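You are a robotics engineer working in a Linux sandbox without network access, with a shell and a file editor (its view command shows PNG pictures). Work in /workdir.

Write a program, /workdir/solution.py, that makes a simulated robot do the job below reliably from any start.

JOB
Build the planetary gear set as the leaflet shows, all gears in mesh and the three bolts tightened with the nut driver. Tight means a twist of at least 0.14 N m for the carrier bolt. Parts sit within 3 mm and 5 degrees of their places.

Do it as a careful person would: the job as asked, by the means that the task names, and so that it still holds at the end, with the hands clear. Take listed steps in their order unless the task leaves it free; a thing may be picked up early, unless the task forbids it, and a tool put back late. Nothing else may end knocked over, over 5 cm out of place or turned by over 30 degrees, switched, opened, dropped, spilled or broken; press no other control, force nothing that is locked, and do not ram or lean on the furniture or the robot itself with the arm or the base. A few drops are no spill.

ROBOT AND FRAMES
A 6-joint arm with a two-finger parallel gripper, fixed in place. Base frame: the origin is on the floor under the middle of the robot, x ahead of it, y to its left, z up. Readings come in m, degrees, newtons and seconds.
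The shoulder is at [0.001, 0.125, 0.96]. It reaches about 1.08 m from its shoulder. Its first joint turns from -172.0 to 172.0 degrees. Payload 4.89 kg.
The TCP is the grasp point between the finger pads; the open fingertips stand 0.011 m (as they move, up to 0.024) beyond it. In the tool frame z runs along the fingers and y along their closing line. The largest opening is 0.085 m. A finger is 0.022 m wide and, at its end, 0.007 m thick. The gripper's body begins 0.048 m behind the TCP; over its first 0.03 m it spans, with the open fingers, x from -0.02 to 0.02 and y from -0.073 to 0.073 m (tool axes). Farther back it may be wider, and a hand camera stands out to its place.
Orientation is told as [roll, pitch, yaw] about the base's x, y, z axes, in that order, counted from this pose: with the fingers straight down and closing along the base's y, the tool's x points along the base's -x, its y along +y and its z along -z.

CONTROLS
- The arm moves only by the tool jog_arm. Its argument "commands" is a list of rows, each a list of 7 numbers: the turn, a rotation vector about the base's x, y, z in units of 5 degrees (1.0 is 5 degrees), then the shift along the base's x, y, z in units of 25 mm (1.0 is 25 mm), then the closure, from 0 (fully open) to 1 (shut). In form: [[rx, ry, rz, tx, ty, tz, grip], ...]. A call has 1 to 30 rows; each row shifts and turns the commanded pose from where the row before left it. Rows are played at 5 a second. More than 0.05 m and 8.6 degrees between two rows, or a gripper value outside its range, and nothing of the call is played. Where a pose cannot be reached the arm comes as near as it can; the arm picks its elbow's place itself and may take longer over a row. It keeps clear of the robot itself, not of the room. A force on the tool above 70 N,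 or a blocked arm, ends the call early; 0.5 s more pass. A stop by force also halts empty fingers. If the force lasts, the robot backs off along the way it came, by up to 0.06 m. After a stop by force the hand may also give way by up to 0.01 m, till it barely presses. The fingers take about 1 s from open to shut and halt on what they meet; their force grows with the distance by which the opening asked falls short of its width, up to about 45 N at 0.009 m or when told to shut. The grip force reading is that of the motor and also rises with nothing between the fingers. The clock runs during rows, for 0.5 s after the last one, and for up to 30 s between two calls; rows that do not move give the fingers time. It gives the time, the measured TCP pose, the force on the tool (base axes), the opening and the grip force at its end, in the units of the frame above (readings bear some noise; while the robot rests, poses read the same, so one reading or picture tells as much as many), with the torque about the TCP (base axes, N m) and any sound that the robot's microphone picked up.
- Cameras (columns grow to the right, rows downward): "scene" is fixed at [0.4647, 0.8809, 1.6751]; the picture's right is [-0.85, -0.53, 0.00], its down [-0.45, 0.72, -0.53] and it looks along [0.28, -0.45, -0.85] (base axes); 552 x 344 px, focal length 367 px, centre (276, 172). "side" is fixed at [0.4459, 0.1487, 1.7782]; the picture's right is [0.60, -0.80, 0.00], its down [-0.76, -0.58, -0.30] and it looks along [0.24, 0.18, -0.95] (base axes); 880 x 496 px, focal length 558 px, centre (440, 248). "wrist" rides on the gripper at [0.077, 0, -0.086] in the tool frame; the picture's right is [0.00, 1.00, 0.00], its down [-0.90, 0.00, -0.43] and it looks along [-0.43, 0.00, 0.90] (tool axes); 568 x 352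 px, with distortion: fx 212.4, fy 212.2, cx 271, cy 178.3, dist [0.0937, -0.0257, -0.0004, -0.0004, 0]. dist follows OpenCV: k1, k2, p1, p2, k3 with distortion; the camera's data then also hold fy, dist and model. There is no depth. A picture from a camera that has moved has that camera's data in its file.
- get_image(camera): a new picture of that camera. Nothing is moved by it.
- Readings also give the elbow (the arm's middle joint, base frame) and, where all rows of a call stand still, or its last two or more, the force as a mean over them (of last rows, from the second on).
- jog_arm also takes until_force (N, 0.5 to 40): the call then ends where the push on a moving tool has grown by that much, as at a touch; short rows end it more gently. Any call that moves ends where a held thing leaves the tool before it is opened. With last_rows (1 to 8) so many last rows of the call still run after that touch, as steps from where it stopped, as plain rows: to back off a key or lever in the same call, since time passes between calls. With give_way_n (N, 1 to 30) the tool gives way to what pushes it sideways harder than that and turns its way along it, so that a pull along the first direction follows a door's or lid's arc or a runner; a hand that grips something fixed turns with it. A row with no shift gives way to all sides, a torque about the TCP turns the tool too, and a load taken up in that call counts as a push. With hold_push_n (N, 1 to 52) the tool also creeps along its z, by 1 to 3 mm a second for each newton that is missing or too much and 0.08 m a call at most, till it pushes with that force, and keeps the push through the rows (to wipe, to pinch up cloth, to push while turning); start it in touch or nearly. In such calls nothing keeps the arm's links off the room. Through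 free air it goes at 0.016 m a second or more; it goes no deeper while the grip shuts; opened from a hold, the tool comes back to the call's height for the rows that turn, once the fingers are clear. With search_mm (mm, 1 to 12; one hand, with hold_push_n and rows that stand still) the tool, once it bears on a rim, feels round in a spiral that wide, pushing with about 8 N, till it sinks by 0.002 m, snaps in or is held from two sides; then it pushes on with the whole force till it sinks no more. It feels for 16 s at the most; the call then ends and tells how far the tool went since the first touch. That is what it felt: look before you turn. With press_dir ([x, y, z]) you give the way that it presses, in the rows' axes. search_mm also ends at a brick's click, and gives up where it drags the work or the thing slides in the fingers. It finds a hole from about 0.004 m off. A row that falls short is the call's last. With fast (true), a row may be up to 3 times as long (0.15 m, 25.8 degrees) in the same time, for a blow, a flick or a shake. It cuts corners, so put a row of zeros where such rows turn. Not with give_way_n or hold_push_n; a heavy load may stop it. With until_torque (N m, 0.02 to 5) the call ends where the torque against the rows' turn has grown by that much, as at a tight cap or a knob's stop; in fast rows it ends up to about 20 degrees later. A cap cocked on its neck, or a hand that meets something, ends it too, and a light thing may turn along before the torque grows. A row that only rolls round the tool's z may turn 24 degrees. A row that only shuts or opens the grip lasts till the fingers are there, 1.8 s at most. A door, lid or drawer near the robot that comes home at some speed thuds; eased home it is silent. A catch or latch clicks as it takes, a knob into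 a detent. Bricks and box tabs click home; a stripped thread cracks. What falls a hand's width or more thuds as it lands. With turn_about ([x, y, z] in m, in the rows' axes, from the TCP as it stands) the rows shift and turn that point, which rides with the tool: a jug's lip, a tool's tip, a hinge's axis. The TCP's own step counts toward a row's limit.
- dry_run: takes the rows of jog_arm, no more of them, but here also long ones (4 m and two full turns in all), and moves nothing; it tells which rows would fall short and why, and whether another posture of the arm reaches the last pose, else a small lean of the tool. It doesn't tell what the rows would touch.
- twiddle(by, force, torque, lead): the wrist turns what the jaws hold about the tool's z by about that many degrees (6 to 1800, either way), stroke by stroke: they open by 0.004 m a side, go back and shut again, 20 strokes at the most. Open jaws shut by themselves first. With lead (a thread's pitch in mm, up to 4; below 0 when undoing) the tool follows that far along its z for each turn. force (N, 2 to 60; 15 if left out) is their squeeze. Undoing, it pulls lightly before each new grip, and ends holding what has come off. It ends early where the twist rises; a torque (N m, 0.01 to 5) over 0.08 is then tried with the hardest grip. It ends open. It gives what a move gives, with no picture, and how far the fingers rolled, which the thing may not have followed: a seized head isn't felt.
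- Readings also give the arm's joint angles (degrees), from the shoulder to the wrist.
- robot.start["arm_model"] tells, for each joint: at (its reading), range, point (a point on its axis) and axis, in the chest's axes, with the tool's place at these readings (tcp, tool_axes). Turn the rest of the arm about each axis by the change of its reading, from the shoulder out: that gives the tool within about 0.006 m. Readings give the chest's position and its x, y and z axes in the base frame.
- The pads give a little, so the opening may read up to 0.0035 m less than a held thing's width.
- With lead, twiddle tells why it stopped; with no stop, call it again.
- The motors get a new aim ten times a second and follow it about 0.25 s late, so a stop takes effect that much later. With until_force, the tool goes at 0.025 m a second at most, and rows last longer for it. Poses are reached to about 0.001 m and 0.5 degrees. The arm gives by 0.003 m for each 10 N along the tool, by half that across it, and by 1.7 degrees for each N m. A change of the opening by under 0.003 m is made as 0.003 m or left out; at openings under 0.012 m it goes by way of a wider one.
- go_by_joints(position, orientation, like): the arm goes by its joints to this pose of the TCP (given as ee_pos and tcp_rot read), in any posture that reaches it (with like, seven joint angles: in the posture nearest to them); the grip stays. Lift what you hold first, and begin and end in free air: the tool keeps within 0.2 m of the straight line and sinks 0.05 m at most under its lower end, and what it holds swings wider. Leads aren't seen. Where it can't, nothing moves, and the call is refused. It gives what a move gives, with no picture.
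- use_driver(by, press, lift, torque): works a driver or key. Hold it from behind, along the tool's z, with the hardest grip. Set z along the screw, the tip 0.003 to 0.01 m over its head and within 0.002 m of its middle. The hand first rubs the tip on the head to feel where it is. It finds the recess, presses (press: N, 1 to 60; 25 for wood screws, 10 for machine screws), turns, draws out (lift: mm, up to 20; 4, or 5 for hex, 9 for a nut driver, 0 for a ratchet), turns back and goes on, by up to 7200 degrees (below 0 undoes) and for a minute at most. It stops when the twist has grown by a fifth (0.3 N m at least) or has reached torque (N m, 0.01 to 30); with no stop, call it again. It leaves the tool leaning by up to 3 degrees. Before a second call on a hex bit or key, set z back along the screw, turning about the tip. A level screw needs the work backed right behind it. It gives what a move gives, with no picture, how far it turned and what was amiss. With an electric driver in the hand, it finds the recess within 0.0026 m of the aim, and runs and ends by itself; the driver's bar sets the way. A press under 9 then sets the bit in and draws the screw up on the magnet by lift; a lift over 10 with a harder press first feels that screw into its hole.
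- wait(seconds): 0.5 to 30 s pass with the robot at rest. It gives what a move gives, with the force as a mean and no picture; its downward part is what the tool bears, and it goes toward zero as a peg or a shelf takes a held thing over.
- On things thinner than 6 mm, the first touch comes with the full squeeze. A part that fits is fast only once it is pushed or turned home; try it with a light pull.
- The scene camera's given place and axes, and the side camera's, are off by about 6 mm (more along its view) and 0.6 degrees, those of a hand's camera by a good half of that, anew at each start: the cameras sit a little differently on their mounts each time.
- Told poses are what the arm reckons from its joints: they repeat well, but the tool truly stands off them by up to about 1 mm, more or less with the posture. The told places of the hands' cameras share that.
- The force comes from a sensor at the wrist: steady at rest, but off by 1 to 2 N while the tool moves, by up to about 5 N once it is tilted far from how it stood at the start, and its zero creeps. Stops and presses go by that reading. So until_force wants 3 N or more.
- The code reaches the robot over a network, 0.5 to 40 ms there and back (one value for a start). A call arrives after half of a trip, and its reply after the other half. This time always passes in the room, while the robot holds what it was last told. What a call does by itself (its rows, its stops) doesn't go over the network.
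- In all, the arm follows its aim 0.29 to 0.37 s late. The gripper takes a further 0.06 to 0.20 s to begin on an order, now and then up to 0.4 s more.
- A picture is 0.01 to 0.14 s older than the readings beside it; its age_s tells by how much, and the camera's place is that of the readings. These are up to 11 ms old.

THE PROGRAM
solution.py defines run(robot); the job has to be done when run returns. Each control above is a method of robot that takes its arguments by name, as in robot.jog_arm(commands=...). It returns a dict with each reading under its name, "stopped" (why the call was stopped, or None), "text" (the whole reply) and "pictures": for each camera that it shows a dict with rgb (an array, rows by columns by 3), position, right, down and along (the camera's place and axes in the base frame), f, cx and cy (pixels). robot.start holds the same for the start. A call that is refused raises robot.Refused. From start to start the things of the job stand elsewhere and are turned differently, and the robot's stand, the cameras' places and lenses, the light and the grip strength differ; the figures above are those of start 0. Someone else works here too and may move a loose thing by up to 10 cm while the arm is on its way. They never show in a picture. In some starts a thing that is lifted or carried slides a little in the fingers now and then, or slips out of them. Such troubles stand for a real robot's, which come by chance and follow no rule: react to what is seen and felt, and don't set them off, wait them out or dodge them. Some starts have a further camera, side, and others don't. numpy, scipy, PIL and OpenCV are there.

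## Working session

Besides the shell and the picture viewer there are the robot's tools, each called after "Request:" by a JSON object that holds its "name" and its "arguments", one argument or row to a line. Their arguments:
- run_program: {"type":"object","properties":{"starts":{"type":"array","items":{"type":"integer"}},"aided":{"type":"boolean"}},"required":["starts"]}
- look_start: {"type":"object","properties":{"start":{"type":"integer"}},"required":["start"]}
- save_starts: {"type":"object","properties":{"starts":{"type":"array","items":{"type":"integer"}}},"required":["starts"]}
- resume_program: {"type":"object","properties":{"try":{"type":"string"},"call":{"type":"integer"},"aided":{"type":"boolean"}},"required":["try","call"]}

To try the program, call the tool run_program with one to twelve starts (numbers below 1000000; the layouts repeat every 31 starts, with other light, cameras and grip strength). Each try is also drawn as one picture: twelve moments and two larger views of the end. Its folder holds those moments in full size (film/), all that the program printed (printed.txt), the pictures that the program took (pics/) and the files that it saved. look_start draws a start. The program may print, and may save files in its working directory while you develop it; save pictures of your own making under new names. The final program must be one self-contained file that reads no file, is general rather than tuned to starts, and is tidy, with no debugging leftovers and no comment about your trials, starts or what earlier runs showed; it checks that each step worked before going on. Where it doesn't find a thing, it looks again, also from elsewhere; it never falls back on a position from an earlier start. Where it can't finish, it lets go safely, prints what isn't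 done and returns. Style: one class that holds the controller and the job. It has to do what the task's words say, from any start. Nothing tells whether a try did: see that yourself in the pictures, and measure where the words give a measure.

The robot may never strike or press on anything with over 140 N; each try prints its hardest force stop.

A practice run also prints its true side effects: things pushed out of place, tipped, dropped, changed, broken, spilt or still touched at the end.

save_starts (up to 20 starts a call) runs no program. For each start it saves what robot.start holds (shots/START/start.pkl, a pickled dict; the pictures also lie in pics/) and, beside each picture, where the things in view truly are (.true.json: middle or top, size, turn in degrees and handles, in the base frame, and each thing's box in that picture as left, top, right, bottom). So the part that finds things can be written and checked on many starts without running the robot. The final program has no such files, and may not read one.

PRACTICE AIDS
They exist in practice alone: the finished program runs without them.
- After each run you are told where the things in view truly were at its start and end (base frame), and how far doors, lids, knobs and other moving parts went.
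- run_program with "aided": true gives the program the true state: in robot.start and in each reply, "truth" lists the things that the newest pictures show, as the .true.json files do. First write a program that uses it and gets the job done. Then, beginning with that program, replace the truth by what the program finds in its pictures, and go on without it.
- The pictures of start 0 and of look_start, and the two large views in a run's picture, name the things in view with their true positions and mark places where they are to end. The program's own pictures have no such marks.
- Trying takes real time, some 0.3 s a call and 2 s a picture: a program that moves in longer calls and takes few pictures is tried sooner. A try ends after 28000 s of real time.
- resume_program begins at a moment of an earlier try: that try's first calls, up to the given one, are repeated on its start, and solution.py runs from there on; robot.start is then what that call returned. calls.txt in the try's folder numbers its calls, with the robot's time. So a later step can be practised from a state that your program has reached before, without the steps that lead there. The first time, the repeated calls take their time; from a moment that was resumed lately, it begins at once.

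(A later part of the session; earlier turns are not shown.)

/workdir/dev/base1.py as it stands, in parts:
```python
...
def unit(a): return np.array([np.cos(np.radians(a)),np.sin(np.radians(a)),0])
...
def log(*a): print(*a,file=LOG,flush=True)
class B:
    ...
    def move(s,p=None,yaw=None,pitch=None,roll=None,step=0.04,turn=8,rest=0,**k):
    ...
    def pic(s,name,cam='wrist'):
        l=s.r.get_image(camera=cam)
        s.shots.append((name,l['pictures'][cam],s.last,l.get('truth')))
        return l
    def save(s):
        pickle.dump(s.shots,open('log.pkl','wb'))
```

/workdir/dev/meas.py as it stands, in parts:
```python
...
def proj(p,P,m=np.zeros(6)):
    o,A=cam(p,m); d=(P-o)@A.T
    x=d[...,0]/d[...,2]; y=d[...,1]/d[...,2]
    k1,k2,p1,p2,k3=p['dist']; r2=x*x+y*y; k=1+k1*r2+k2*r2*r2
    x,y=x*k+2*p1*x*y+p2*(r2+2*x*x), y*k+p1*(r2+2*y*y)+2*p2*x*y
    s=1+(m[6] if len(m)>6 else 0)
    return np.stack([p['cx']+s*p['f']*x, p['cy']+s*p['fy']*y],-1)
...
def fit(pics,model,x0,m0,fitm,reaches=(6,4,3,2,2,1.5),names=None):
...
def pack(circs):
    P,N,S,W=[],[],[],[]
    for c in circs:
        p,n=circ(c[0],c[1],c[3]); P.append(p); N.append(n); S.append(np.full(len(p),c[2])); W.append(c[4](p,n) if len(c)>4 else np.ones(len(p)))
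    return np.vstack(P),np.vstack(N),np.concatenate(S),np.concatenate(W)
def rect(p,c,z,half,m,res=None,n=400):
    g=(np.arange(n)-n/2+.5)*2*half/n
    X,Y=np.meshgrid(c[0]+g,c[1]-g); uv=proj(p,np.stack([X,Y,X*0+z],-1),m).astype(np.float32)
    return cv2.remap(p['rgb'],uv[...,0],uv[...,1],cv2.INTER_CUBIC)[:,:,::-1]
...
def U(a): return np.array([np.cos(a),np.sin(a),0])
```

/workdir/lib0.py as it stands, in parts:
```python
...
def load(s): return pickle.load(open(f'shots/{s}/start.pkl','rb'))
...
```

View /tmp/a.png

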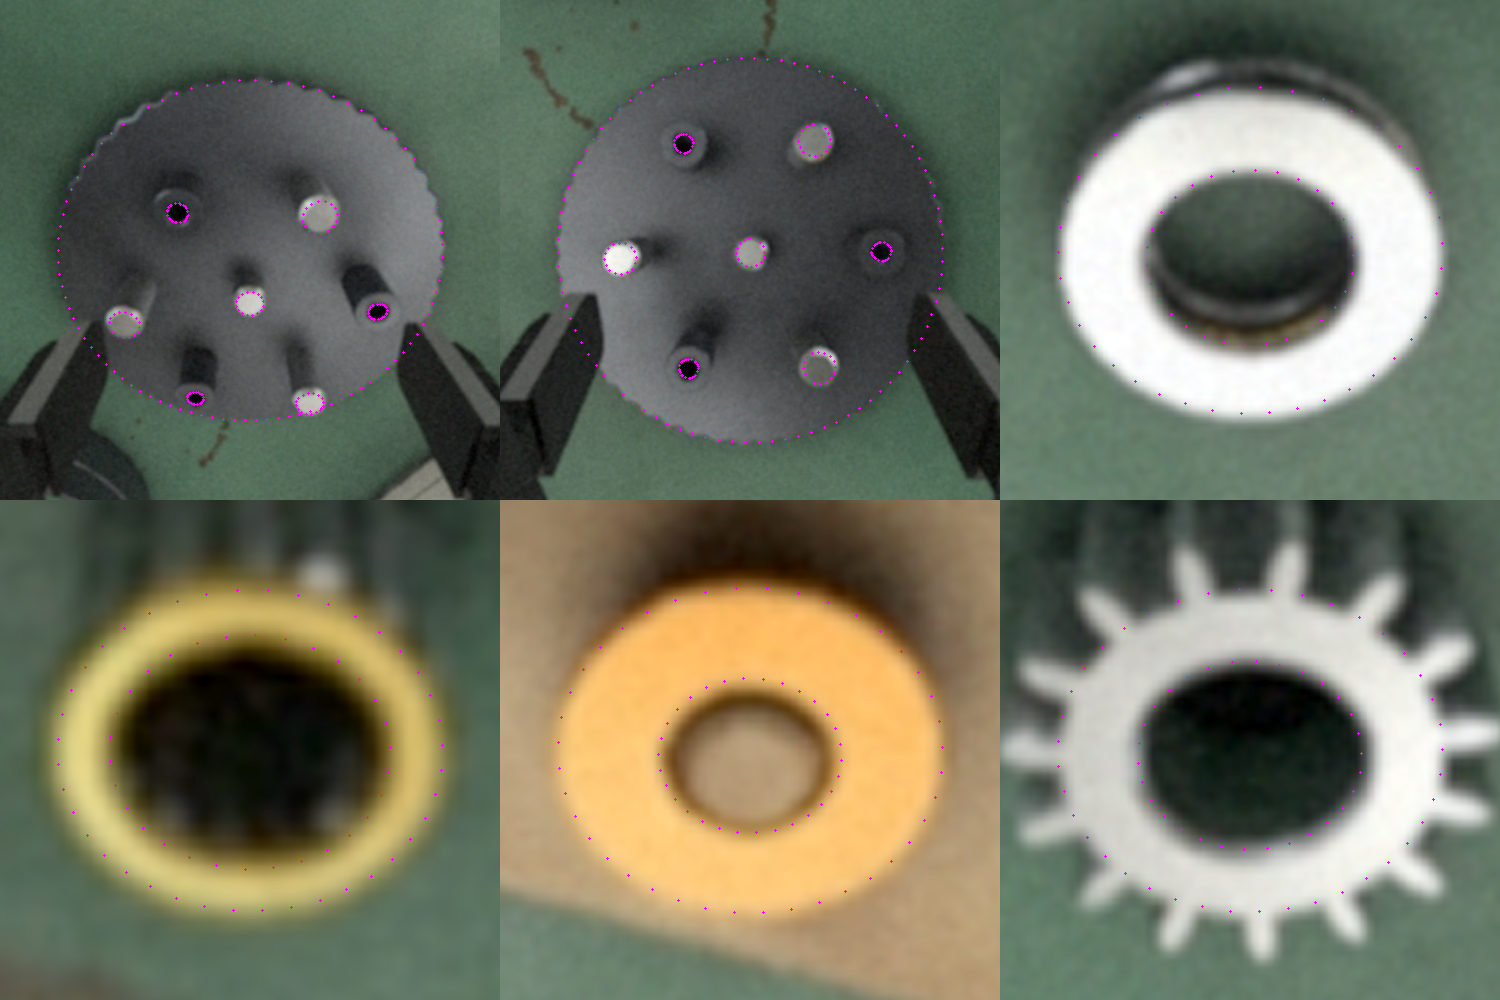

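```bash
cd /workdir; cat > /tmp/m3.py <<'E'
import sys; sys.path.insert(0,'/workdir/dev')
from meas import *
np.set_printoptions(precision=2,suppress=True,linewidth=200)
L=pickle.load(open('runs/006_start18/log.pkl','rb')); m=pickle.load(open('/tmp/m18.pkl','rb'))
G=lambda n:[l[1] for l in L if l[0]==n]
far=lambda p:(lambda P,N:((P-p['position'])*N).sum(1)>0)
near=lambda p:(lambda P,N:((P-p['position'])*N).sum(1)<0)
def ring(x,p): return pack([(x[:3],x[3],0,90),(x[:3],x[4],-1,90)])
x,_=fit(G('ring'),ring,np.array([.692,.446,.773,.068,.064]),m,False,reaches=(3,2,2,1.5)); print('ring',x*1e3)
def sun(x,p): return pack([(x[:3],x[3],1,30)])
y,_=fit(G('sun'),sun,np.array([.272,.895,.796,.010]),m,False,reaches=(3,2,2,1.5)); print('sun',y*1e3)
gam=lambda a,g=.55:(255*(a/255.)**g).astype(np.uint8)
def grid(a,half,step=.01):
    a=a.copy(); n=a.shape[0]
    for k in np.arange(-int(half/step),int(half/step)+1):
        q=int(n/2+k*step/half*n/2); a[q:q+1,::6]=(255,0,255); a[::6,q:q+1]=(255,0,255)
    return a
R=G('ring')
o=[gam(rect(R[4],x,0.760,.075,m,n=640)),gam(rect(R[1],x,0.773,.075,m,n=640))]
W=G('washer')
o+=[grid(rect(W[1],(.295,.59),0.77,.1,m,n=640),.1)]
cv2.imwrite('/tmp/a.png',np.hstack(o))
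print(len(W),[p['position'] for p in R])
E
python3 /tmp/m3.py
```

```text
rms 0.2109195457726998
ring [691.78 446.26 771.93  68.43  65.33]
rms 0.19980874716059494
sun [271.88 895.28 796.71   9.63]
6 [array([0.61, 0.44, 0.91]), array([0.66, 0.38, 0.91]), array([0.73, 0.38, 0.91]), array([0.7 , 0.44, 0.93]), array([0.68, 0.43, 0.93]), array([0.68, 0.45, 0.93])]
```

View /tmp/a.png

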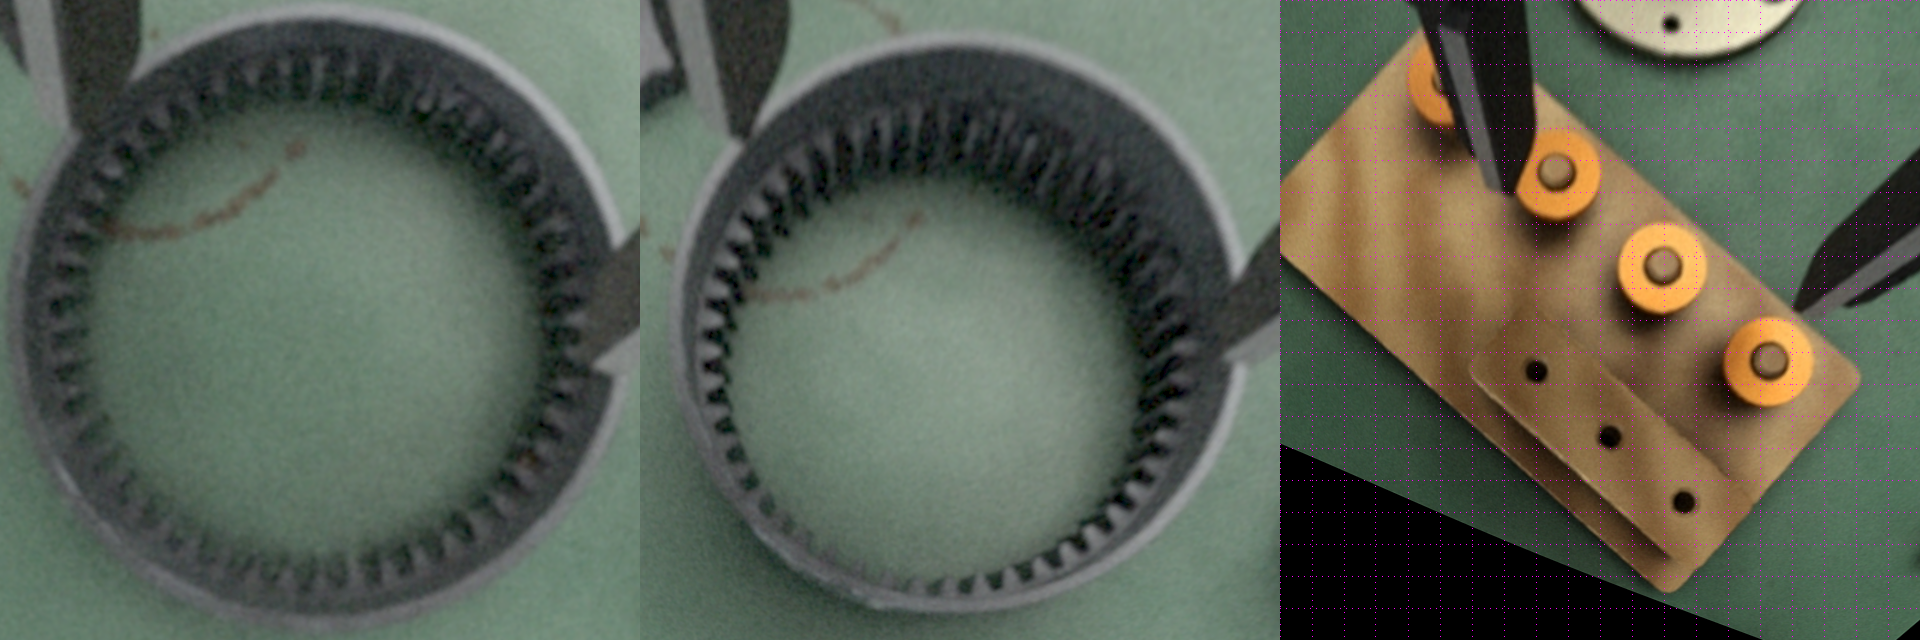

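```bash
cd /workdir; cat > /tmp/m4.py <<'E'
import sys; sys.path.insert(0,'/workdir/dev')
from meas import *
np.set_printoptions(precision=1,suppress=True,linewidth=220)
L=pickle.load(open('runs/006_start18/log.pkl','rb')); m=pickle.load(open('/tmp/m18.pkl','rb'))
G=lambda n:[l[1] for l in L if l[0]==n]
def harm(p,c,z,r,N):
    a=np.arange(720)*np.pi/360; P=np.array([c[0],c[1],z])+r*np.stack([np.cos(a),np.sin(a),0*a],1)
    uv=proj(p,P,m); g=ndi.map_coordinates(p['rgb'].astype(float).mean(2),[uv[:,1],uv[:,0]],order=1,mode='nearest')
    g=np.log(g+10)
    return (g*np.exp(1j*N*a)).mean()*200
print('ring truth yaw -56 ->',(-56)%7.5)
for z in (.756,.758,.759,.760,.761,.762,.764):
    print(z,[ '%.0f@%.1f'%(abs(h),np.degrees(np.angle(h))/48%7.5) for r in (.058,.0595,.061,.0625) for h in [np.mean([harm(p,(.6918,.4463),z,r,48) for p in G('ring')])]], ['%.0f@%.1f'%(abs(h),np.degrees(np.angle(h))/48%7.5) for h in [harm(p,(.6918,.4463),z,.0605,48) for p in G('ring')]])
print('planet 18')
print(['%.0f@%.1f'%(abs(h),np.degrees(np.angle(h))/15%24) for h in [harm(p,(.70276,.1604),.758,.0178,15) for p in G('planet')]])
print('sun',-150%20)
for z in (.756,.757,.758,.759,.760,.762): print(z,['%.0f@%.1f'%(abs(h),np.degrees(np.angle(h))/18%20) for h in [harm(p,(.2719,.8953),z,.0215,18) for p in G('sun')]])
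def block(x,p):
    c=np.r_[x[:2],0]; u=U(x[2]*20); v=U(x[2]*20+np.pi/2)
    cs=[(c+u*(k-1.5)*.048+[0,0,x[3]],.015,0,30) for k in range(4)]
    cs+=[(c+u*(x[4]+(k-1)*x[5])+v*x[6]+[0,0,x[7]],x[8],-1,16) for k in range(3)]
    return pack(cs)
x,_=fit(G('washer'),block,np.array([.299,.628,np.radians(-42)/20,.7605,.04,.03,-.05,.77,.0035]),m,False,reaches=(10,8,6,4,3,2,2,1.5)); print('block',x*1e3,np.degrees(x[2]*20))
def rect2(p,z,n=700,half=.11):
    g=(np.arange(n)-n/2+.5)*2*half/n; X,Y=np.meshgrid(g,-g[150:-50]); P=np.r_[x[:2],z]+X[...,None]*U(x[2]*20)+Y[...,None]*U(x[2]*20+np.pi/2)
    uv=proj(p,P,m).astype(np.float32); a=cv2.remap(p['rgb'],uv[...,0],uv[...,1],cv2.INTER_CUBIC)[:,:,::-1].copy()
    for k in range(-10,11):
        q=int(n/2+k*.01/half*n/2); a[::6,q]=(255,0,255)
        if 0<=q-150<500: a[q-150,::6]=(255,0,255) if k else (0,255,255)
    return a
W=G('washer')
cv2.imwrite('/tmp/a.png',np.vstack([np.hstack([rect2(W[i],z) for i in (1,2)]) for z in (.748,x[7])]))
E
python3 /tmp/m4.py
```

```text
ring truth yaw -56 -> 4.0
0.756 ['16@0.4', '28@0.4', '34@0.4', '30@0.4'] ['35@0.3', '36@0.5', '37@0.6', '27@0.4', '30@0.4', '35@0.4']
0.758 ['19@0.4', '34@0.4', '37@0.5', '28@0.5'] ['43@0.4', '45@0.5', '40@0.5', '29@0.4', '32@0.4', '36@0.4']
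0.759 ['20@0.4', '34@0.4', '35@0.5', '25@0.5'] ['40@0.5', '41@0.5', '36@0.4', '30@0.4', '31@0.4', '35@0.5']
0.76 ['20@0.4', '31@0.4', '30@0.5', '20@0.5'] ['33@0.5', '33@0.5', '29@0.4', '30@0.4', '30@0.4', '34@0.5']
0.761 ['19@0.5', '26@0.4', '24@0.5', '16@0.6'] ['22@0.5', '23@0.6', '20@0.4', '29@0.4', '28@0.4', '31@0.5']
0.762 ['16@0.5', '20@0.4', '18@0.5', '11@0.6'] ['9@0.6', '12@0.7', '12@0.4', '27@0.4', '26@0.4', '29@0.5']
0.764 ['8@0.4', '9@0.4', '7@0.6', '4@0.5'] ['9@3.8', '8@4.4', '2@5.2', '21@0.5', '21@0.5', '22@0.7']
planet 18
['32@17.9', '62@17.9', '65@18.2', '59@18.3', '55@18.0', '58@17.8']
sun 10
0.756 ['27@10.3', '29@10.3', '28@11.3']
0.757 ['42@10.3', '42@10.3', '37@10.9']
0.758 ['50@10.3', '46@10.3', '40@10.6']
0.759 ['48@10.4', '39@10.3', '37@10.3']
0.76 ['35@10.4', '23@10.4', '26@10.0']
0.762 ['3@18.7', '9@19.5', '4@4.7']
rms 0.2554224575589113
block [299.  627.9 -36.3 760.6  39.5  28.2 -50.7 778.3   2.9] -41.64122179931783
```

View /tmp/a.png

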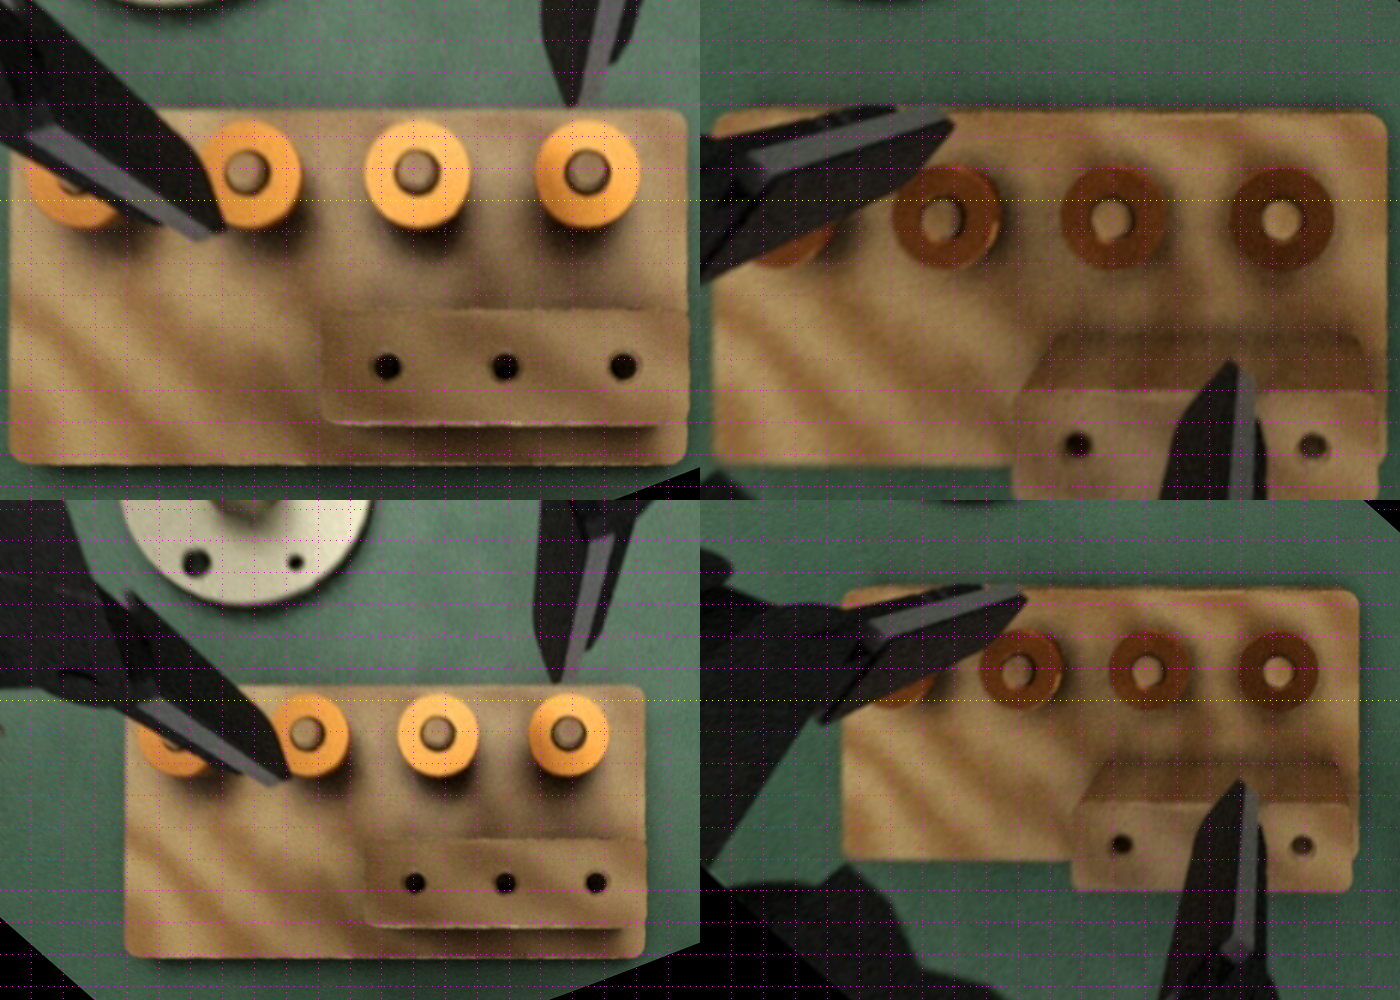

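```bash
cd /workdir
cat dev/base1.py > solution.py; cat >> solution.py <<'E'
def run(robot):
    b=B(robot)
    T={}
    for t in robot.start['truth']: T.setdefault(t['name'],[]).append(t)
    b.shots.append(('scene',robot.start['pictures']['scene'],robot.start,robot.start['truth']))
    A=np.array([.06,0,0]); azs=[np.degrees(np.arctan2(t['centre'][1],t['centre'][0]-.06)) for t in robot.start['truth']]
    grid=np.arange(np.floor(min(azs)/16)*16,max(azs)+16,16)
    cur=np.degrees(np.arctan2(b.aim[1],b.aim[0]-.06))
    if abs(cur-grid[0])>abs(cur-grid[-1]): grid=grid[::-1]
    for az in grid:
        b.move(A+0.58*unit(az)+[0,0,0.97],az,10,rest=1); b.pic('survey')
    for az in grid[::-1]+np.sign(grid[0]-grid[-1])*-8:
        b.move(A+0.80*unit(az)+[0,0,0.97],az,0,rest=1); b.pic('survey')
    p=np.array(T['planet carrier'][0]['centre']); az=np.degrees(np.arctan2(p[1],p[0]-.06))
    b.move([p[0],p[1],0.95],az,0)
    for y,pit,z,back in ((0,0,.90,0),(-120,20,.83,.02),(-60,0,.81,0),(0,0,.81,0.),(60,0,.81,0),(120,20,.83,.02),(90,0,.83,.06),(0,-12,.83,-.02)):
        b.move(np.array([p[0],p[1],z])+unit(az+y)*back,az+y,pit,rest=2); b.pic('carrier')
    b.save()
E
```

```text
(no output)
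```

Request:
{"name": "run_program", "arguments": {
  "starts": [31,1,4,10,14,19,21,28,6,12],
  "aided": true
}}

```text
start 31: the program ran to its end; ended at 50 s after 41 calls; force stops 0; side effects: none; picture: runs/008_start31/film.png
truly, at the start (base frame, m): planet carrier middle [0.804, 0.344, 0.757], turned -111.0 degrees; bronze thrust washer middle [0.738, 0.633, 0.759], turned -100.0 degrees; bronze thrust washer middle [0.73, 0.585, 0.759], turned -100.0 degrees; bronze thrust washer middle [0.721, 0.538, 0.759], turned -100.0 degrees; bronze thrust washer middle [0.712, 0.491, 0.759], turned -100.0 degrees; needle bearing middle [0.572, 0.698, 0.749], turned 82.0 degrees; planet gear middle [0.546, 0.06, 0.749], turned 40.0 degrees; needle bearing middle [0.771, 0.722, 0.749], turned 52.0 degrees; planet gear middle [0.682, 0.162, 0.749], turned 177.0 degrees; needle bearing middle [0.646, 0.334, 0.749], turned 68.0 degrees; planet gear middle [0.558, -0.008, 0.749], turned -2.0 degrees; sun gear middle [0.612, 0.404, 0.768], turned 177.0 degrees; ring gear middle [0.791, 0.108, 0.756], turned -176.0 degrees; carrier plate middle [0.873, 0.687, 0.75], turned 52.0 degrees; thrust bearing middle [0.646, 0.236, 0.745], turned -107.0 degrees; carrier bolt middle [0.712, 0.806, 0.747], turned 50.0 degrees
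truly, at the end (base frame, m): planet carrier middle [0.804, 0.344, 0.757], turned -111.0 degrees; bronze thrust washer middle [0.738, 0.633, 0.759], turned -100.0 degrees; bronze thrust washer middle [0.73, 0.585, 0.759], turned -100.0 degrees; bronze thrust washer middle [0.721, 0.538, 0.759], turned -100.0 degrees; bronze thrust washer middle [0.712, 0.491, 0.759], turned -100.0 degrees; needle bearing middle [0.572, 0.698, 0.749], turned 82.0 degrees; planet gear middle [0.546, 0.06, 0.749], turned 40.0 degrees; needle bearing middle [0.771, 0.722, 0.749], turned 52.0 degrees; planet gear middle [0.682, 0.162, 0.749], turned 177.0 degrees; needle bearing middle [0.646, 0.334, 0.749], turned 68.0 degrees; planet gear middle [0.558, -0.008, 0.749], turned -2.0 degrees; sun gear middle [0.612, 0.404, 0.768], turned 177.0 degrees; ring gear middle [0.791, 0.108, 0.756], turned -176.0 degrees; carrier plate middle [0.873, 0.687, 0.75], turned 52.0 degrees; thrust bearing middle [0.646, 0.236, 0.745], turned -107.0 degrees; carrier bolt middle [0.712, 0.806, 0.747], turned 50.0 degrees

start 1: the program ran to its end; ended at 50 s after 41 calls; force stops 0; side effects: none; picture: runs/008_start1/film.png
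truly, at the start (base frame, m): planet carrier middle [0.68, 0.369, 0.757], turned -82.0 degrees; bronze thrust washer middle [0.668, 0.652, 0.759], turned -90.0 degrees; bronze thrust washer middle [0.668, 0.604, 0.759], turned -90.0 degrees; bronze thrust washer middle [0.668, 0.556, 0.759], turned -90.0 degrees; bronze thrust washer middle [0.668, 0.508, 0.759], turned -90.0 degrees; needle bearing middle [0.859, 0.46, 0.749], turned 10.0 degrees; planet gear middle [0.538, 0.217, 0.749], turned 134.0 degrees; needle bearing middle [0.881, 0.603, 0.749], turned 169.0 degrees; planet gear middle [0.551, 0.125, 0.749], turned -77.0 degrees; needle bearing middle [0.622, 0.252, 0.749], turned 137.0 degrees; planet gear middle [0.638, 0.198, 0.749], turned 170.0 degrees; sun gear middle [0.54, 0.553, 0.768], turned 19.0 degrees; ring gear middle [0.751, 0.162, 0.756], turned -89.0 degrees; carrier plate middle [0.783, 0.597, 0.75], turned 15.0 degrees; thrust bearing middle [0.801, -0.017, 0.745], turned -142.0 degrees; carrier bolt middle [0.557, 0.417, 0.747], turned 88.0 degrees
truly, at the end (base frame, m): planet carrier middle [0.68, 0.369, 0.757], turned -82.0 degrees; bronze thrust washer middle [0.668, 0.652, 0.759], turned -90.0 degrees; bronze thrust washer middle [0.668, 0.604, 0.759], turned -90.0 degrees; bronze thrust washer middle [0.668, 0.556, 0.759], turned -90.0 degrees; bronze thrust washer middle [0.668, 0.508, 0.759], turned -90.0 degrees; needle bearing middle [0.859, 0.46, 0.749], turned 10.0 degrees; planet gear middle [0.538, 0.217, 0.749], turned 134.0 degrees; needle bearing middle [0.881, 0.603, 0.749], turned 169.0 degrees; planet gear middle [0.551, 0.125, 0.749], turned -77.0 degrees; needle bearing middle [0.622, 0.252, 0.749],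 turned 137.0 degrees; planet gear middle [0.638, 0.198, 0.749], turned 170.0 degrees; sun gear middle [0.54, 0.553, 0.768], turned 19.0 degrees; ring gear middle [0.751, 0.162, 0.756], turned -89.0 degrees; carrier plate middle [0.783, 0.597, 0.75], turned 15.0 degrees; thrust bearing middle [0.801, -0.017, 0.745], turned -142.0 degrees; carrier bolt middle [0.557, 0.417, 0.747], turned 88.0 degrees

start 4: the program ran to its end; ended at 50 s after 41 calls; force stops 0; side effects: none; picture: runs/008_start4/film.png
truly, at the start (base frame, m): planet carrier middle [0.693, 0.433, 0.757], turned -86.0 degrees; bronze thrust washer middle [0.621, 0.706, 0.759], turned -93.0 degrees; bronze thrust washer middle [0.618, 0.658, 0.759], turned -93.0 degrees; bronze thrust washer middle [0.616, 0.61, 0.759], turned -93.0 degrees; bronze thrust washer middle [0.613, 0.562, 0.759], turned -93.0 degrees; needle bearing middle [0.58, 0.657, 0.758], turned -104.0 degrees; planet gear middle [0.652, -0.076, 0.749], turned 46.0 degrees; needle bearing middle [0.51, 0.63, 0.749], turned -94.0 degrees; planet gear middle [0.629, 0.209, 0.749], turned -39.0 degrees; needle bearing middle [0.61, 0.826, 0.749], turned 1.0 degrees; planet gear middle [0.549, 0.123, 0.749], turned -137.0 degrees; sun gear middle [0.506, 0.384, 0.768], turned 81.0 degrees; ring gear middle [0.745, 0.216, 0.756], turned -178.0 degrees; carrier plate middle [0.751, 0.766, 0.75], turned 72.0 degrees; thrust bearing middle [0.561, 0.285, 0.745], turned -3.0 degrees; carrier bolt middle [0.82, 0.49, 0.747], turned 168.0 degrees
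truly, at the end (base frame, m): planet carrier middle [0.693, 0.433, 0.757], turned -86.0 degrees; bronze thrust washer middle [0.621, 0.706, 0.759], turned -93.0 degrees; bronze thrust washer middle [0.618, 0.658, 0.759], turned -93.0 degrees; bronze thrust washer middle [0.616, 0.61, 0.759], turned -93.0 degrees; bronze thrust washer middle [0.613, 0.562, 0.759], turned -93.0 degrees; needle bearing middle [0.58, 0.657, 0.758], turned -104.0 degrees; planet gear middle [0.652, -0.076, 0.749], turned 46.0 degrees; needle bearing middle [0.51, 0.63, 0.749], turned -94.0 degrees; planet gear middle [0.629, 0.209, 0.749], turned -39.0 degrees; needle bearing middle [0.61, 0.826, 0.749], turned 1.0 degrees; planet gear middle [0.549, 0.123, 0.749], turned -137.0 degrees; sun gear middle [0.506, 0.384, 0.768], turned 81.0 degrees; ring gear middle [0.745, 0.216, 0.756], turned -178.0 degrees; carrier plate middle [0.751, 0.766, 0.75], turned 72.0 degrees; thrust bearing middle [0.561, 0.285, 0.745], turned -3.0 degrees; carrier bolt middle [0.82, 0.49, 0.747], turned 168.0 degrees

start 10: the program ran to its end; ended at 50 s after 41 calls; force stops 0; side effects: none; picture: runs/008_start10/film.png
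truly, at the start (base frame, m): planet carrier middle [0.831, 0.316, 0.757], turned 1.0 degrees; bronze thrust washer middle [0.642, 0.663, 0.759], turned -83.0 degrees; bronze thrust washer middle [0.647, 0.615, 0.759], turned -83.0 degrees; bronze thrust washer middle [0.653, 0.568, 0.759], turned -83.0 degrees; bronze thrust washer middle [0.659, 0.52, 0.759], turned -83.0 degrees; needle bearing middle [0.875, 0.503, 0.749], turned 145.0 degrees; planet gear middle [0.626, -0.014, 0.749], turned -76.0 degrees; needle bearing middle [0.532, 0.367, 0.749], turned 119.0 degrees; planet gear middle [0.6, 0.234, 0.749], turned 112.0 degrees; needle bearing middle [0.551, 0.53, 0.749], turned -83.0 degrees; planet gear middle [0.557, -0.005, 0.749], turned 32.0 degrees; sun gear middle [0.587, 0.367, 0.768], turned 86.0 degrees; ring gear middle [0.726, 0.125, 0.756], turned 15.0 degrees; carrier plate middle [0.837, 0.607, 0.75], turned 116.0 degrees; thrust bearing middle [0.52, 0.293, 0.745], turned 106.0 degrees; carrier bolt middle [0.726, 0.387, 0.747], turned 118.0 degrees
truly, at the end (base frame, m): planet carrier middle [0.831, 0.316, 0.757], turned 1.0 degrees; bronze thrust washer middle [0.642, 0.663, 0.759], turned -83.0 degrees; bronze thrust washer middle [0.647, 0.615, 0.759], turned -83.0 degrees; bronze thrust washer middle [0.653, 0.568, 0.759], turned -83.0 degrees; bronze thrust washer middle [0.659, 0.52, 0.759], turned -83.0 degrees; needle bearing middle [0.875, 0.503, 0.749], turned 145.0 degrees; planet gear middle [0.626, -0.014, 0.749], turned -76.0 degrees; needle bearing middle [0.532, 0.367, 0.749], turned 119.0 degrees; planet gear middle [0.6, 0.234, 0.749], turned 112.0 degrees; needle bearing middle [0.551, 0.53, 0.749], turned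 -83.0 degrees; planet gear middle [0.557, -0.005, 0.749], turned 32.0 degrees; sun gear middle [0.587, 0.367, 0.768], turned 86.0 degrees; ring gear middle [0.726, 0.125, 0.756], turned 15.0 degrees; carrier plate middle [0.837, 0.607, 0.75], turned 116.0 degrees; thrust bearing middle [0.52, 0.293, 0.745], turned 106.0 degrees; carrier bolt middle [0.726, 0.387, 0.747], turned 118.0 degrees

start 14: the program ran to its end; ended at 50 s after 41 calls; force stops 0; side effects: none; picture: runs/008_start14/film.png
truly, at the start (base frame, m): planet carrier middle [0.674, 0.384, 0.757], turned -2.0 degrees; bronze thrust washer middle [0.618, 0.702, 0.759], turned -90.0 degrees; bronze thrust washer middle [0.618, 0.654, 0.759], turned -90.0 degrees; bronze thrust washer middle [0.618, 0.606, 0.759], turned -90.0 degrees; bronze thrust washer middle [0.618, 0.558, 0.759], turned -90.0 degrees; needle bearing middle [0.551, 0.485, 0.749], turned -81.0 degrees; planet gear middle [0.558, 0.1, 0.749], turned 14.0 degrees; needle bearing middle [0.746, 0.535, 0.749], turned 158.0 degrees; planet gear middle [0.549, -0.013, 0.749], turned -135.0 degrees; needle bearing middle [0.48, 0.585, 0.749], turned -36.0 degrees; planet gear middle [0.517, 0.312, 0.749], turned 3.0 degrees; sun gear middle [0.525, 0.8, 0.768], turned -155.0 degrees; ring gear middle [0.699, 0.175, 0.756], turned -76.0 degrees; carrier plate middle [0.729, 0.725, 0.75], turned 163.0 degrees; thrust bearing middle [0.55, 0.232, 0.745], turned 161.0 degrees; carrier bolt middle [0.51, 0.573, 0.746], turned 4.0 degrees
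truly, at the end (base frame, m): planet carrier middle [0.674, 0.384, 0.757], turned -2.0 degrees; bronze thrust washer middle [0.618, 0.702, 0.759], turned -90.0 degrees; bronze thrust washer middle [0.618, 0.654, 0.759], turned -90.0 degrees; bronze thrust washer middle [0.618, 0.606, 0.759], turned -90.0 degrees; bronze thrust washer middle [0.618, 0.558, 0.759], turned -90.0 degrees; needle bearing middle [0.551, 0.485, 0.749], turned -81.0 degrees; planet gear middle [0.558, 0.1, 0.749], turned 14.0 degrees; needle bearing middle [0.746, 0.535, 0.749], turned 158.0 degrees; planet gear middle [0.549, -0.013, 0.749], turned -135.0 degrees; needle bearing middle [0.48, 0.585, 0.749], turned -36.0 degrees; planet gear middle [0.517, 0.312, 0.749], turned 3.0 degrees; sun gear middle [0.525, 0.8, 0.768], turned -155.0 degrees; ring gear middle [0.699, 0.175, 0.756], turned -76.0 degrees; carrier plate middle [0.729, 0.725, 0.75], turned 163.0 degrees; thrust bearing middle [0.55, 0.232, 0.745], turned 161.0 degrees; carrier bolt middle [0.51, 0.573, 0.746], turned 4.0 degrees

start 19: the program ran to its end; ended at 48 s after 41 calls; force stops 0; side effects: none; picture: runs/008_start19/film.png
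truly, at the start (base frame, m): planet carrier middle [0.582, 0.319, 0.757], turned -15.0 degrees; bronze thrust washer middle [0.678, 0.635, 0.759], turned -88.0 degrees; bronze thrust washer middle [0.68, 0.587, 0.759], turned -88.0 degrees; bronze thrust washer middle [0.681, 0.539, 0.759], turned -88.0 degrees; bronze thrust washer middle [0.682, 0.491, 0.759], turned -88.0 degrees; needle bearing middle [0.741, 0.642, 0.749], turned -112.0 degrees; planet gear middle [0.643, 0.162, 0.749], turned -179.0 degrees; needle bearing middle [0.524, 0.45, 0.749], turned -8.0 degrees; planet gear middle [0.72, 0.365, 0.749], turned 162.0 degrees; needle bearing middle [0.751, 0.486, 0.749], turned -101.0 degrees; planet gear middle [0.595, -0.049, 0.749], turned -87.0 degrees; sun gear middle [0.872, 0.359, 0.768], turned 93.0 degrees; ring gear middle [0.762, 0.131, 0.756], turned 9.0 degrees; carrier plate middle [0.841, 0.59, 0.75], turned 23.0 degrees; thrust bearing middle [0.589, 0.057, 0.745], turned -111.0 degrees; carrier bolt middle [0.535, 0.576, 0.747], turned -124.0 degrees
truly, at the end (base frame, m): planet carrier middle [0.582, 0.319, 0.757], turned -15.0 degrees; bronze thrust washer middle [0.678, 0.635, 0.759], turned -88.0 degrees; bronze thrust washer middle [0.68, 0.587, 0.759], turned -88.0 degrees; bronze thrust washer middle [0.681, 0.539, 0.759], turned -88.0 degrees; bronze thrust washer middle [0.682, 0.491, 0.759], turned -88.0 degrees; needle bearing middle [0.741, 0.642, 0.749], turned -112.0 degrees; planet gear middle [0.643, 0.162, 0.749], turned -179.0 degrees; needle bearing middle [0.524, 0.45, 0.749], turned -8.0 degrees; planet gear middle [0.72, 0.365, 0.749], turned 162.0 degrees; needle bearing middle [0.751, 0.486, 0.749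], turned -101.0 degrees; planet gear middle [0.595, -0.049, 0.749], turned -87.0 degrees; sun gear middle [0.872, 0.359, 0.768], turned 93.0 degrees; ring gear middle [0.762, 0.131, 0.756], turned 9.0 degrees; carrier plate middle [0.841, 0.59, 0.75], turned 23.0 degrees; thrust bearing middle [0.589, 0.057, 0.745], turned -111.0 degrees; carrier bolt middle [0.535, 0.576, 0.747], turned -124.0 degrees

start 21: the program ran to its end; ended at 51 s after 41 calls; force stops 0; side effects: none; picture: runs/008_start21/film.png
truly, at the start (base frame, m): planet carrier middle [0.588, 0.382, 0.757], turned 178.0 degrees; bronze thrust washer middle [0.596, 0.662, 0.759], turned -91.0 degrees; bronze thrust washer middle [0.595, 0.614, 0.759], turned -91.0 degrees; bronze thrust washer middle [0.595, 0.566, 0.759], turned -91.0 degrees; bronze thrust washer middle [0.594, 0.518, 0.759], turned -91.0 degrees; needle bearing middle [0.598, 0.742, 0.749], turned 40.0 degrees; planet gear middle [0.445, 0.013, 0.749], turned 27.0 degrees; needle bearing middle [0.704, 0.476, 0.749], turned 42.0 degrees; planet gear middle [0.554, 0.113, 0.749], turned -144.0 degrees; needle bearing middle [0.463, 0.628, 0.749], turned 75.0 degrees; planet gear middle [0.484, -0.066, 0.749], turned 76.0 degrees; sun gear middle [0.448, 0.399, 0.768], turned -6.0 degrees; ring gear middle [0.727, 0.181, 0.756], turned 96.0 degrees; carrier plate middle [0.714, 0.709, 0.75], turned 31.0 degrees; thrust bearing middle [0.449, 0.176, 0.745], turned 75.0 degrees; carrier bolt middle [0.416, 0.63, 0.747], turned 63.0 degrees
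truly, at the end (base frame, m): planet carrier middle [0.588, 0.382, 0.757], turned 178.0 degrees; bronze thrust washer middle [0.596, 0.662, 0.759], turned -91.0 degrees; bronze thrust washer middle [0.595, 0.614, 0.759], turned -91.0 degrees; bronze thrust washer middle [0.595, 0.566, 0.759], turned -91.0 degrees; bronze thrust washer middle [0.594, 0.518, 0.759], turned -91.0 degrees; needle bearing middle [0.598, 0.742, 0.749], turned 40.0 degrees; planet gear middle [0.445, 0.013, 0.749], turned 27.0 degrees; needle bearing middle [0.704, 0.476, 0.749], turned 42.0 degrees; planet gear middle [0.554, 0.113, 0.749], turned -144.0 degrees; needle bearing middle [0.463, 0.628, 0.749], turned 75.0 degrees; planet gear middle [0.484, -0.066, 0.749], turned 76.0 degrees; sun gear middle [0.448, 0.399, 0.768], turned -6.0 degrees; ring gear middle [0.727, 0.181, 0.756], turned 96.0 degrees; carrier plate middle [0.714, 0.709, 0.75], turned 31.0 degrees; thrust bearing middle [0.449, 0.176, 0.745], turned 75.0 degrees; carrier bolt middle [0.416, 0.63, 0.747], turned 63.0 degrees

start 28: the program ran to its end; ended at 52 s after 41 calls; force stops 0; side effects: none; picture: runs/008_start28/film.png
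truly, at the start (base frame, m): planet carrier middle [0.642, 0.323, 0.757], turned -99.0 degrees; bronze thrust washer middle [0.618, 0.652, 0.759], turned -90.0 degrees; bronze thrust washer middle [0.618, 0.604, 0.759], turned -90.0 degrees; bronze thrust washer middle [0.618, 0.556, 0.759], turned -90.0 degrees; bronze thrust washer middle [0.618, 0.508, 0.759], turned -90.0 degrees; needle bearing middle [0.752, 0.73, 0.749], turned 20.0 degrees; planet gear middle [0.546, 0.163, 0.749], turned 139.0 degrees; needle bearing middle [0.5, 0.512, 0.749], turned 165.0 degrees; planet gear middle [0.511, 0.39, 0.749], turned 45.0 degrees; needle bearing middle [0.562, 0.764, 0.749], turned 61.0 degrees; planet gear middle [0.584, 0.055, 0.749], turned 28.0 degrees; sun gear middle [0.481, 0.606, 0.768], turned -170.0 degrees; ring gear middle [0.738, 0.137, 0.756], turned 78.0 degrees; carrier plate middle [0.749, 0.529, 0.75], turned -21.0 degrees; thrust bearing middle [0.543, -0.02, 0.745], turned 69.0 degrees; carrier bolt middle [0.523, 0.623, 0.753], turned 169.0 degrees
truly, at the end (base frame, m): planet carrier middle [0.642, 0.323, 0.757], turned -99.0 degrees; bronze thrust washer middle [0.618, 0.652, 0.759], turned -90.0 degrees; bronze thrust washer middle [0.618, 0.604, 0.759], turned -90.0 degrees; bronze thrust washer middle [0.618, 0.556, 0.759], turned -90.0 degrees; bronze thrust washer middle [0.618, 0.508, 0.759], turned -90.0 degrees; needle bearing middle [0.752, 0.73, 0.749], turned 20.0 degrees; planet gear middle [0.546, 0.163, 0.749], turned 139.0 degrees; needle bearing middle [0.5, 0.512, 0.749], turned 165.0 degrees; planet gear middle [0.511, 0.39, 0.749], turned 45.0 degrees; needle bearing middle [0.562, 0.764, 0.749], turned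 61.0 degrees; planet gear middle [0.584, 0.055, 0.749], turned 28.0 degrees; sun gear middle [0.481, 0.606, 0.768], turned -170.0 degrees; ring gear middle [0.738, 0.137, 0.756], turned 78.0 degrees; carrier plate middle [0.749, 0.529, 0.75], turned -21.0 degrees; thrust bearing middle [0.543, -0.02, 0.745], turned 69.0 degrees; carrier bolt middle [0.523, 0.623, 0.753], turned 169.0 degrees

start 6: the program ran to its end; ended at 50 s after 41 calls; force stops 0; side effects: none; picture: runs/008_start6/film.png
truly, at the start (base frame, m): planet carrier middle [0.573, -0.591, 0.757], turned 38.0 degrees; bronze thrust washer middle [0.721, -0.294, 0.759], turned -135.0 degrees; bronze thrust washer middle [0.687, -0.328, 0.759], turned -135.0 degrees; bronze thrust washer middle [0.654, -0.362, 0.759], turned -135.0 degrees; bronze thrust washer middle [0.62, -0.396, 0.759], turned -135.0 degrees; needle bearing middle [0.738, -0.463, 0.749], turned 11.0 degrees; planet gear middle [0.31, -0.538, 0.749], turned 45.0 degrees; needle bearing middle [0.593, -0.226, 0.749], turned 150.0 degrees; planet gear middle [0.509, -0.4, 0.749], turned -175.0 degrees; needle bearing middle [0.701, -0.444, 0.749], turned -140.0 degrees; planet gear middle [0.141, -0.713, 0.749], turned -139.0 degrees; sun gear middle [0.417, -0.531, 0.768], turned -52.0 degrees; ring gear middle [0.429, -0.72, 0.756], turned -22.0 degrees; carrier plate middle [0.882, -0.442, 0.75], turned 146.0 degrees; thrust bearing middle [0.304, -0.629, 0.745], turned 154.0 degrees; carrier bolt middle [0.653, -0.5, 0.747], turned -121.0 degrees
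truly, at the end (base frame, m): planet carrier middle [0.573, -0.591, 0.757], turned 38.0 degrees; bronze thrust washer middle [0.721, -0.294, 0.759], turned -135.0 degrees; bronze thrust washer middle [0.687, -0.328, 0.759], turned -135.0 degrees; bronze thrust washer middle [0.654, -0.362, 0.759], turned -135.0 degrees; bronze thrust washer middle [0.62, -0.396, 0.759], turned -135.0 degrees; needle bearing middle [0.738, -0.463, 0.749], turned 11.0 degrees; planet gear middle [0.31, -0.538, 0.749], turned 45.0 degrees; needle bearing middle [0.593, -0.226, 0.749], turned 150.0 degrees; planet gear middle [0.509, -0.4, 0.749], turned -175.0 degrees; needle bearing middle [0.701, -0.444, 0.749], turned -140.0 degrees; planet gear middle [0.141, -0.713, 0.749], turned -139.0 degrees; sun gear middle [0.417, -0.531, 0.768], turned -52.0 degrees; ring gear middle [0.429, -0.72, 0.756], turned -22.0 degrees; carrier plate middle [0.882, -0.442, 0.75], turned 146.0 degrees; thrust bearing middle [0.304, -0.629, 0.745], turned 154.0 degrees; carrier bolt middle [0.653, -0.5, 0.747], turned -121.0 degrees

start 12: the program ran to its end; ended at 50 s after 41 calls; force stops 0; side effects: none; picture: runs/008_start12/film.png
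truly, at the start (base frame, m): planet carrier middle [0.608, 0.335, 0.757], turned -178.0 degrees; bronze thrust washer middle [0.649, 0.607, 0.759], turned -124.0 degrees; bronze thrust washer middle [0.622, 0.568, 0.759], turned -124.0 degrees; bronze thrust washer middle [0.595, 0.528, 0.759], turned -124.0 degrees; bronze thrust washer middle [0.568, 0.488, 0.759], turned -124.0 degrees; needle bearing middle [0.747, 0.56, 0.749], turned -50.0 degrees; planet gear middle [0.542, -0.029, 0.749], turned -162.0 degrees; needle bearing middle [0.473, 0.376, 0.749], turned 76.0 degrees; planet gear middle [0.469, 0.143, 0.749], turned -174.0 degrees; needle bearing middle [0.699, 0.767, 0.749], turned 51.0 degrees; planet gear middle [0.493, 0.257, 0.749], turned 1.0 degrees; sun gear middle [0.775, 0.373, 0.768], turned -107.0 degrees; ring gear middle [0.619, 0.117, 0.756], turned -108.0 degrees; carrier plate middle [0.797, 0.665, 0.75], turned 32.0 degrees; thrust bearing middle [0.594, -0.092, 0.745], turned 180.0 degrees; carrier bolt middle [0.714, 0.354, 0.747], turned -27.0 degrees
truly, at the end (base frame, m): planet carrier middle [0.608, 0.335, 0.757], turned -178.0 degrees; bronze thrust washer middle [0.649, 0.607, 0.759], turned -124.0 degrees; bronze thrust washer middle [0.622, 0.568, 0.759], turned -124.0 degrees; bronze thrust washer middle [0.595, 0.528, 0.759], turned -124.0 degrees; bronze thrust washer middle [0.568, 0.488, 0.759], turned -124.0 degrees; needle bearing middle [0.747, 0.56, 0.749], turned -50.0 degrees; planet gear middle [0.542, -0.029, 0.749], turned -162.0 degrees; needle bearing middle [0.473, 0.376, 0.749], turned 76.0 degrees; planet gear middle [0.469, 0.143, 0.749], turned -174.0 degrees; needle bearing middle [0.699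, 0.767, 0.749], turned 51.0 degrees; planet gear middle [0.493, 0.257, 0.749], turned 1.0 degrees; sun gear middle [0.775, 0.373, 0.768], turned -107.0 degrees; ring gear middle [0.619, 0.117, 0.756], turned -108.0 degrees; carrier plate middle [0.797, 0.665, 0.75], turned 32.0 degrees; thrust bearing middle [0.594, -0.092, 0.745], turned 180.0 degrees; carrier bolt middle [0.714, 0.354, 0.747], turned -27.0 degrees
```

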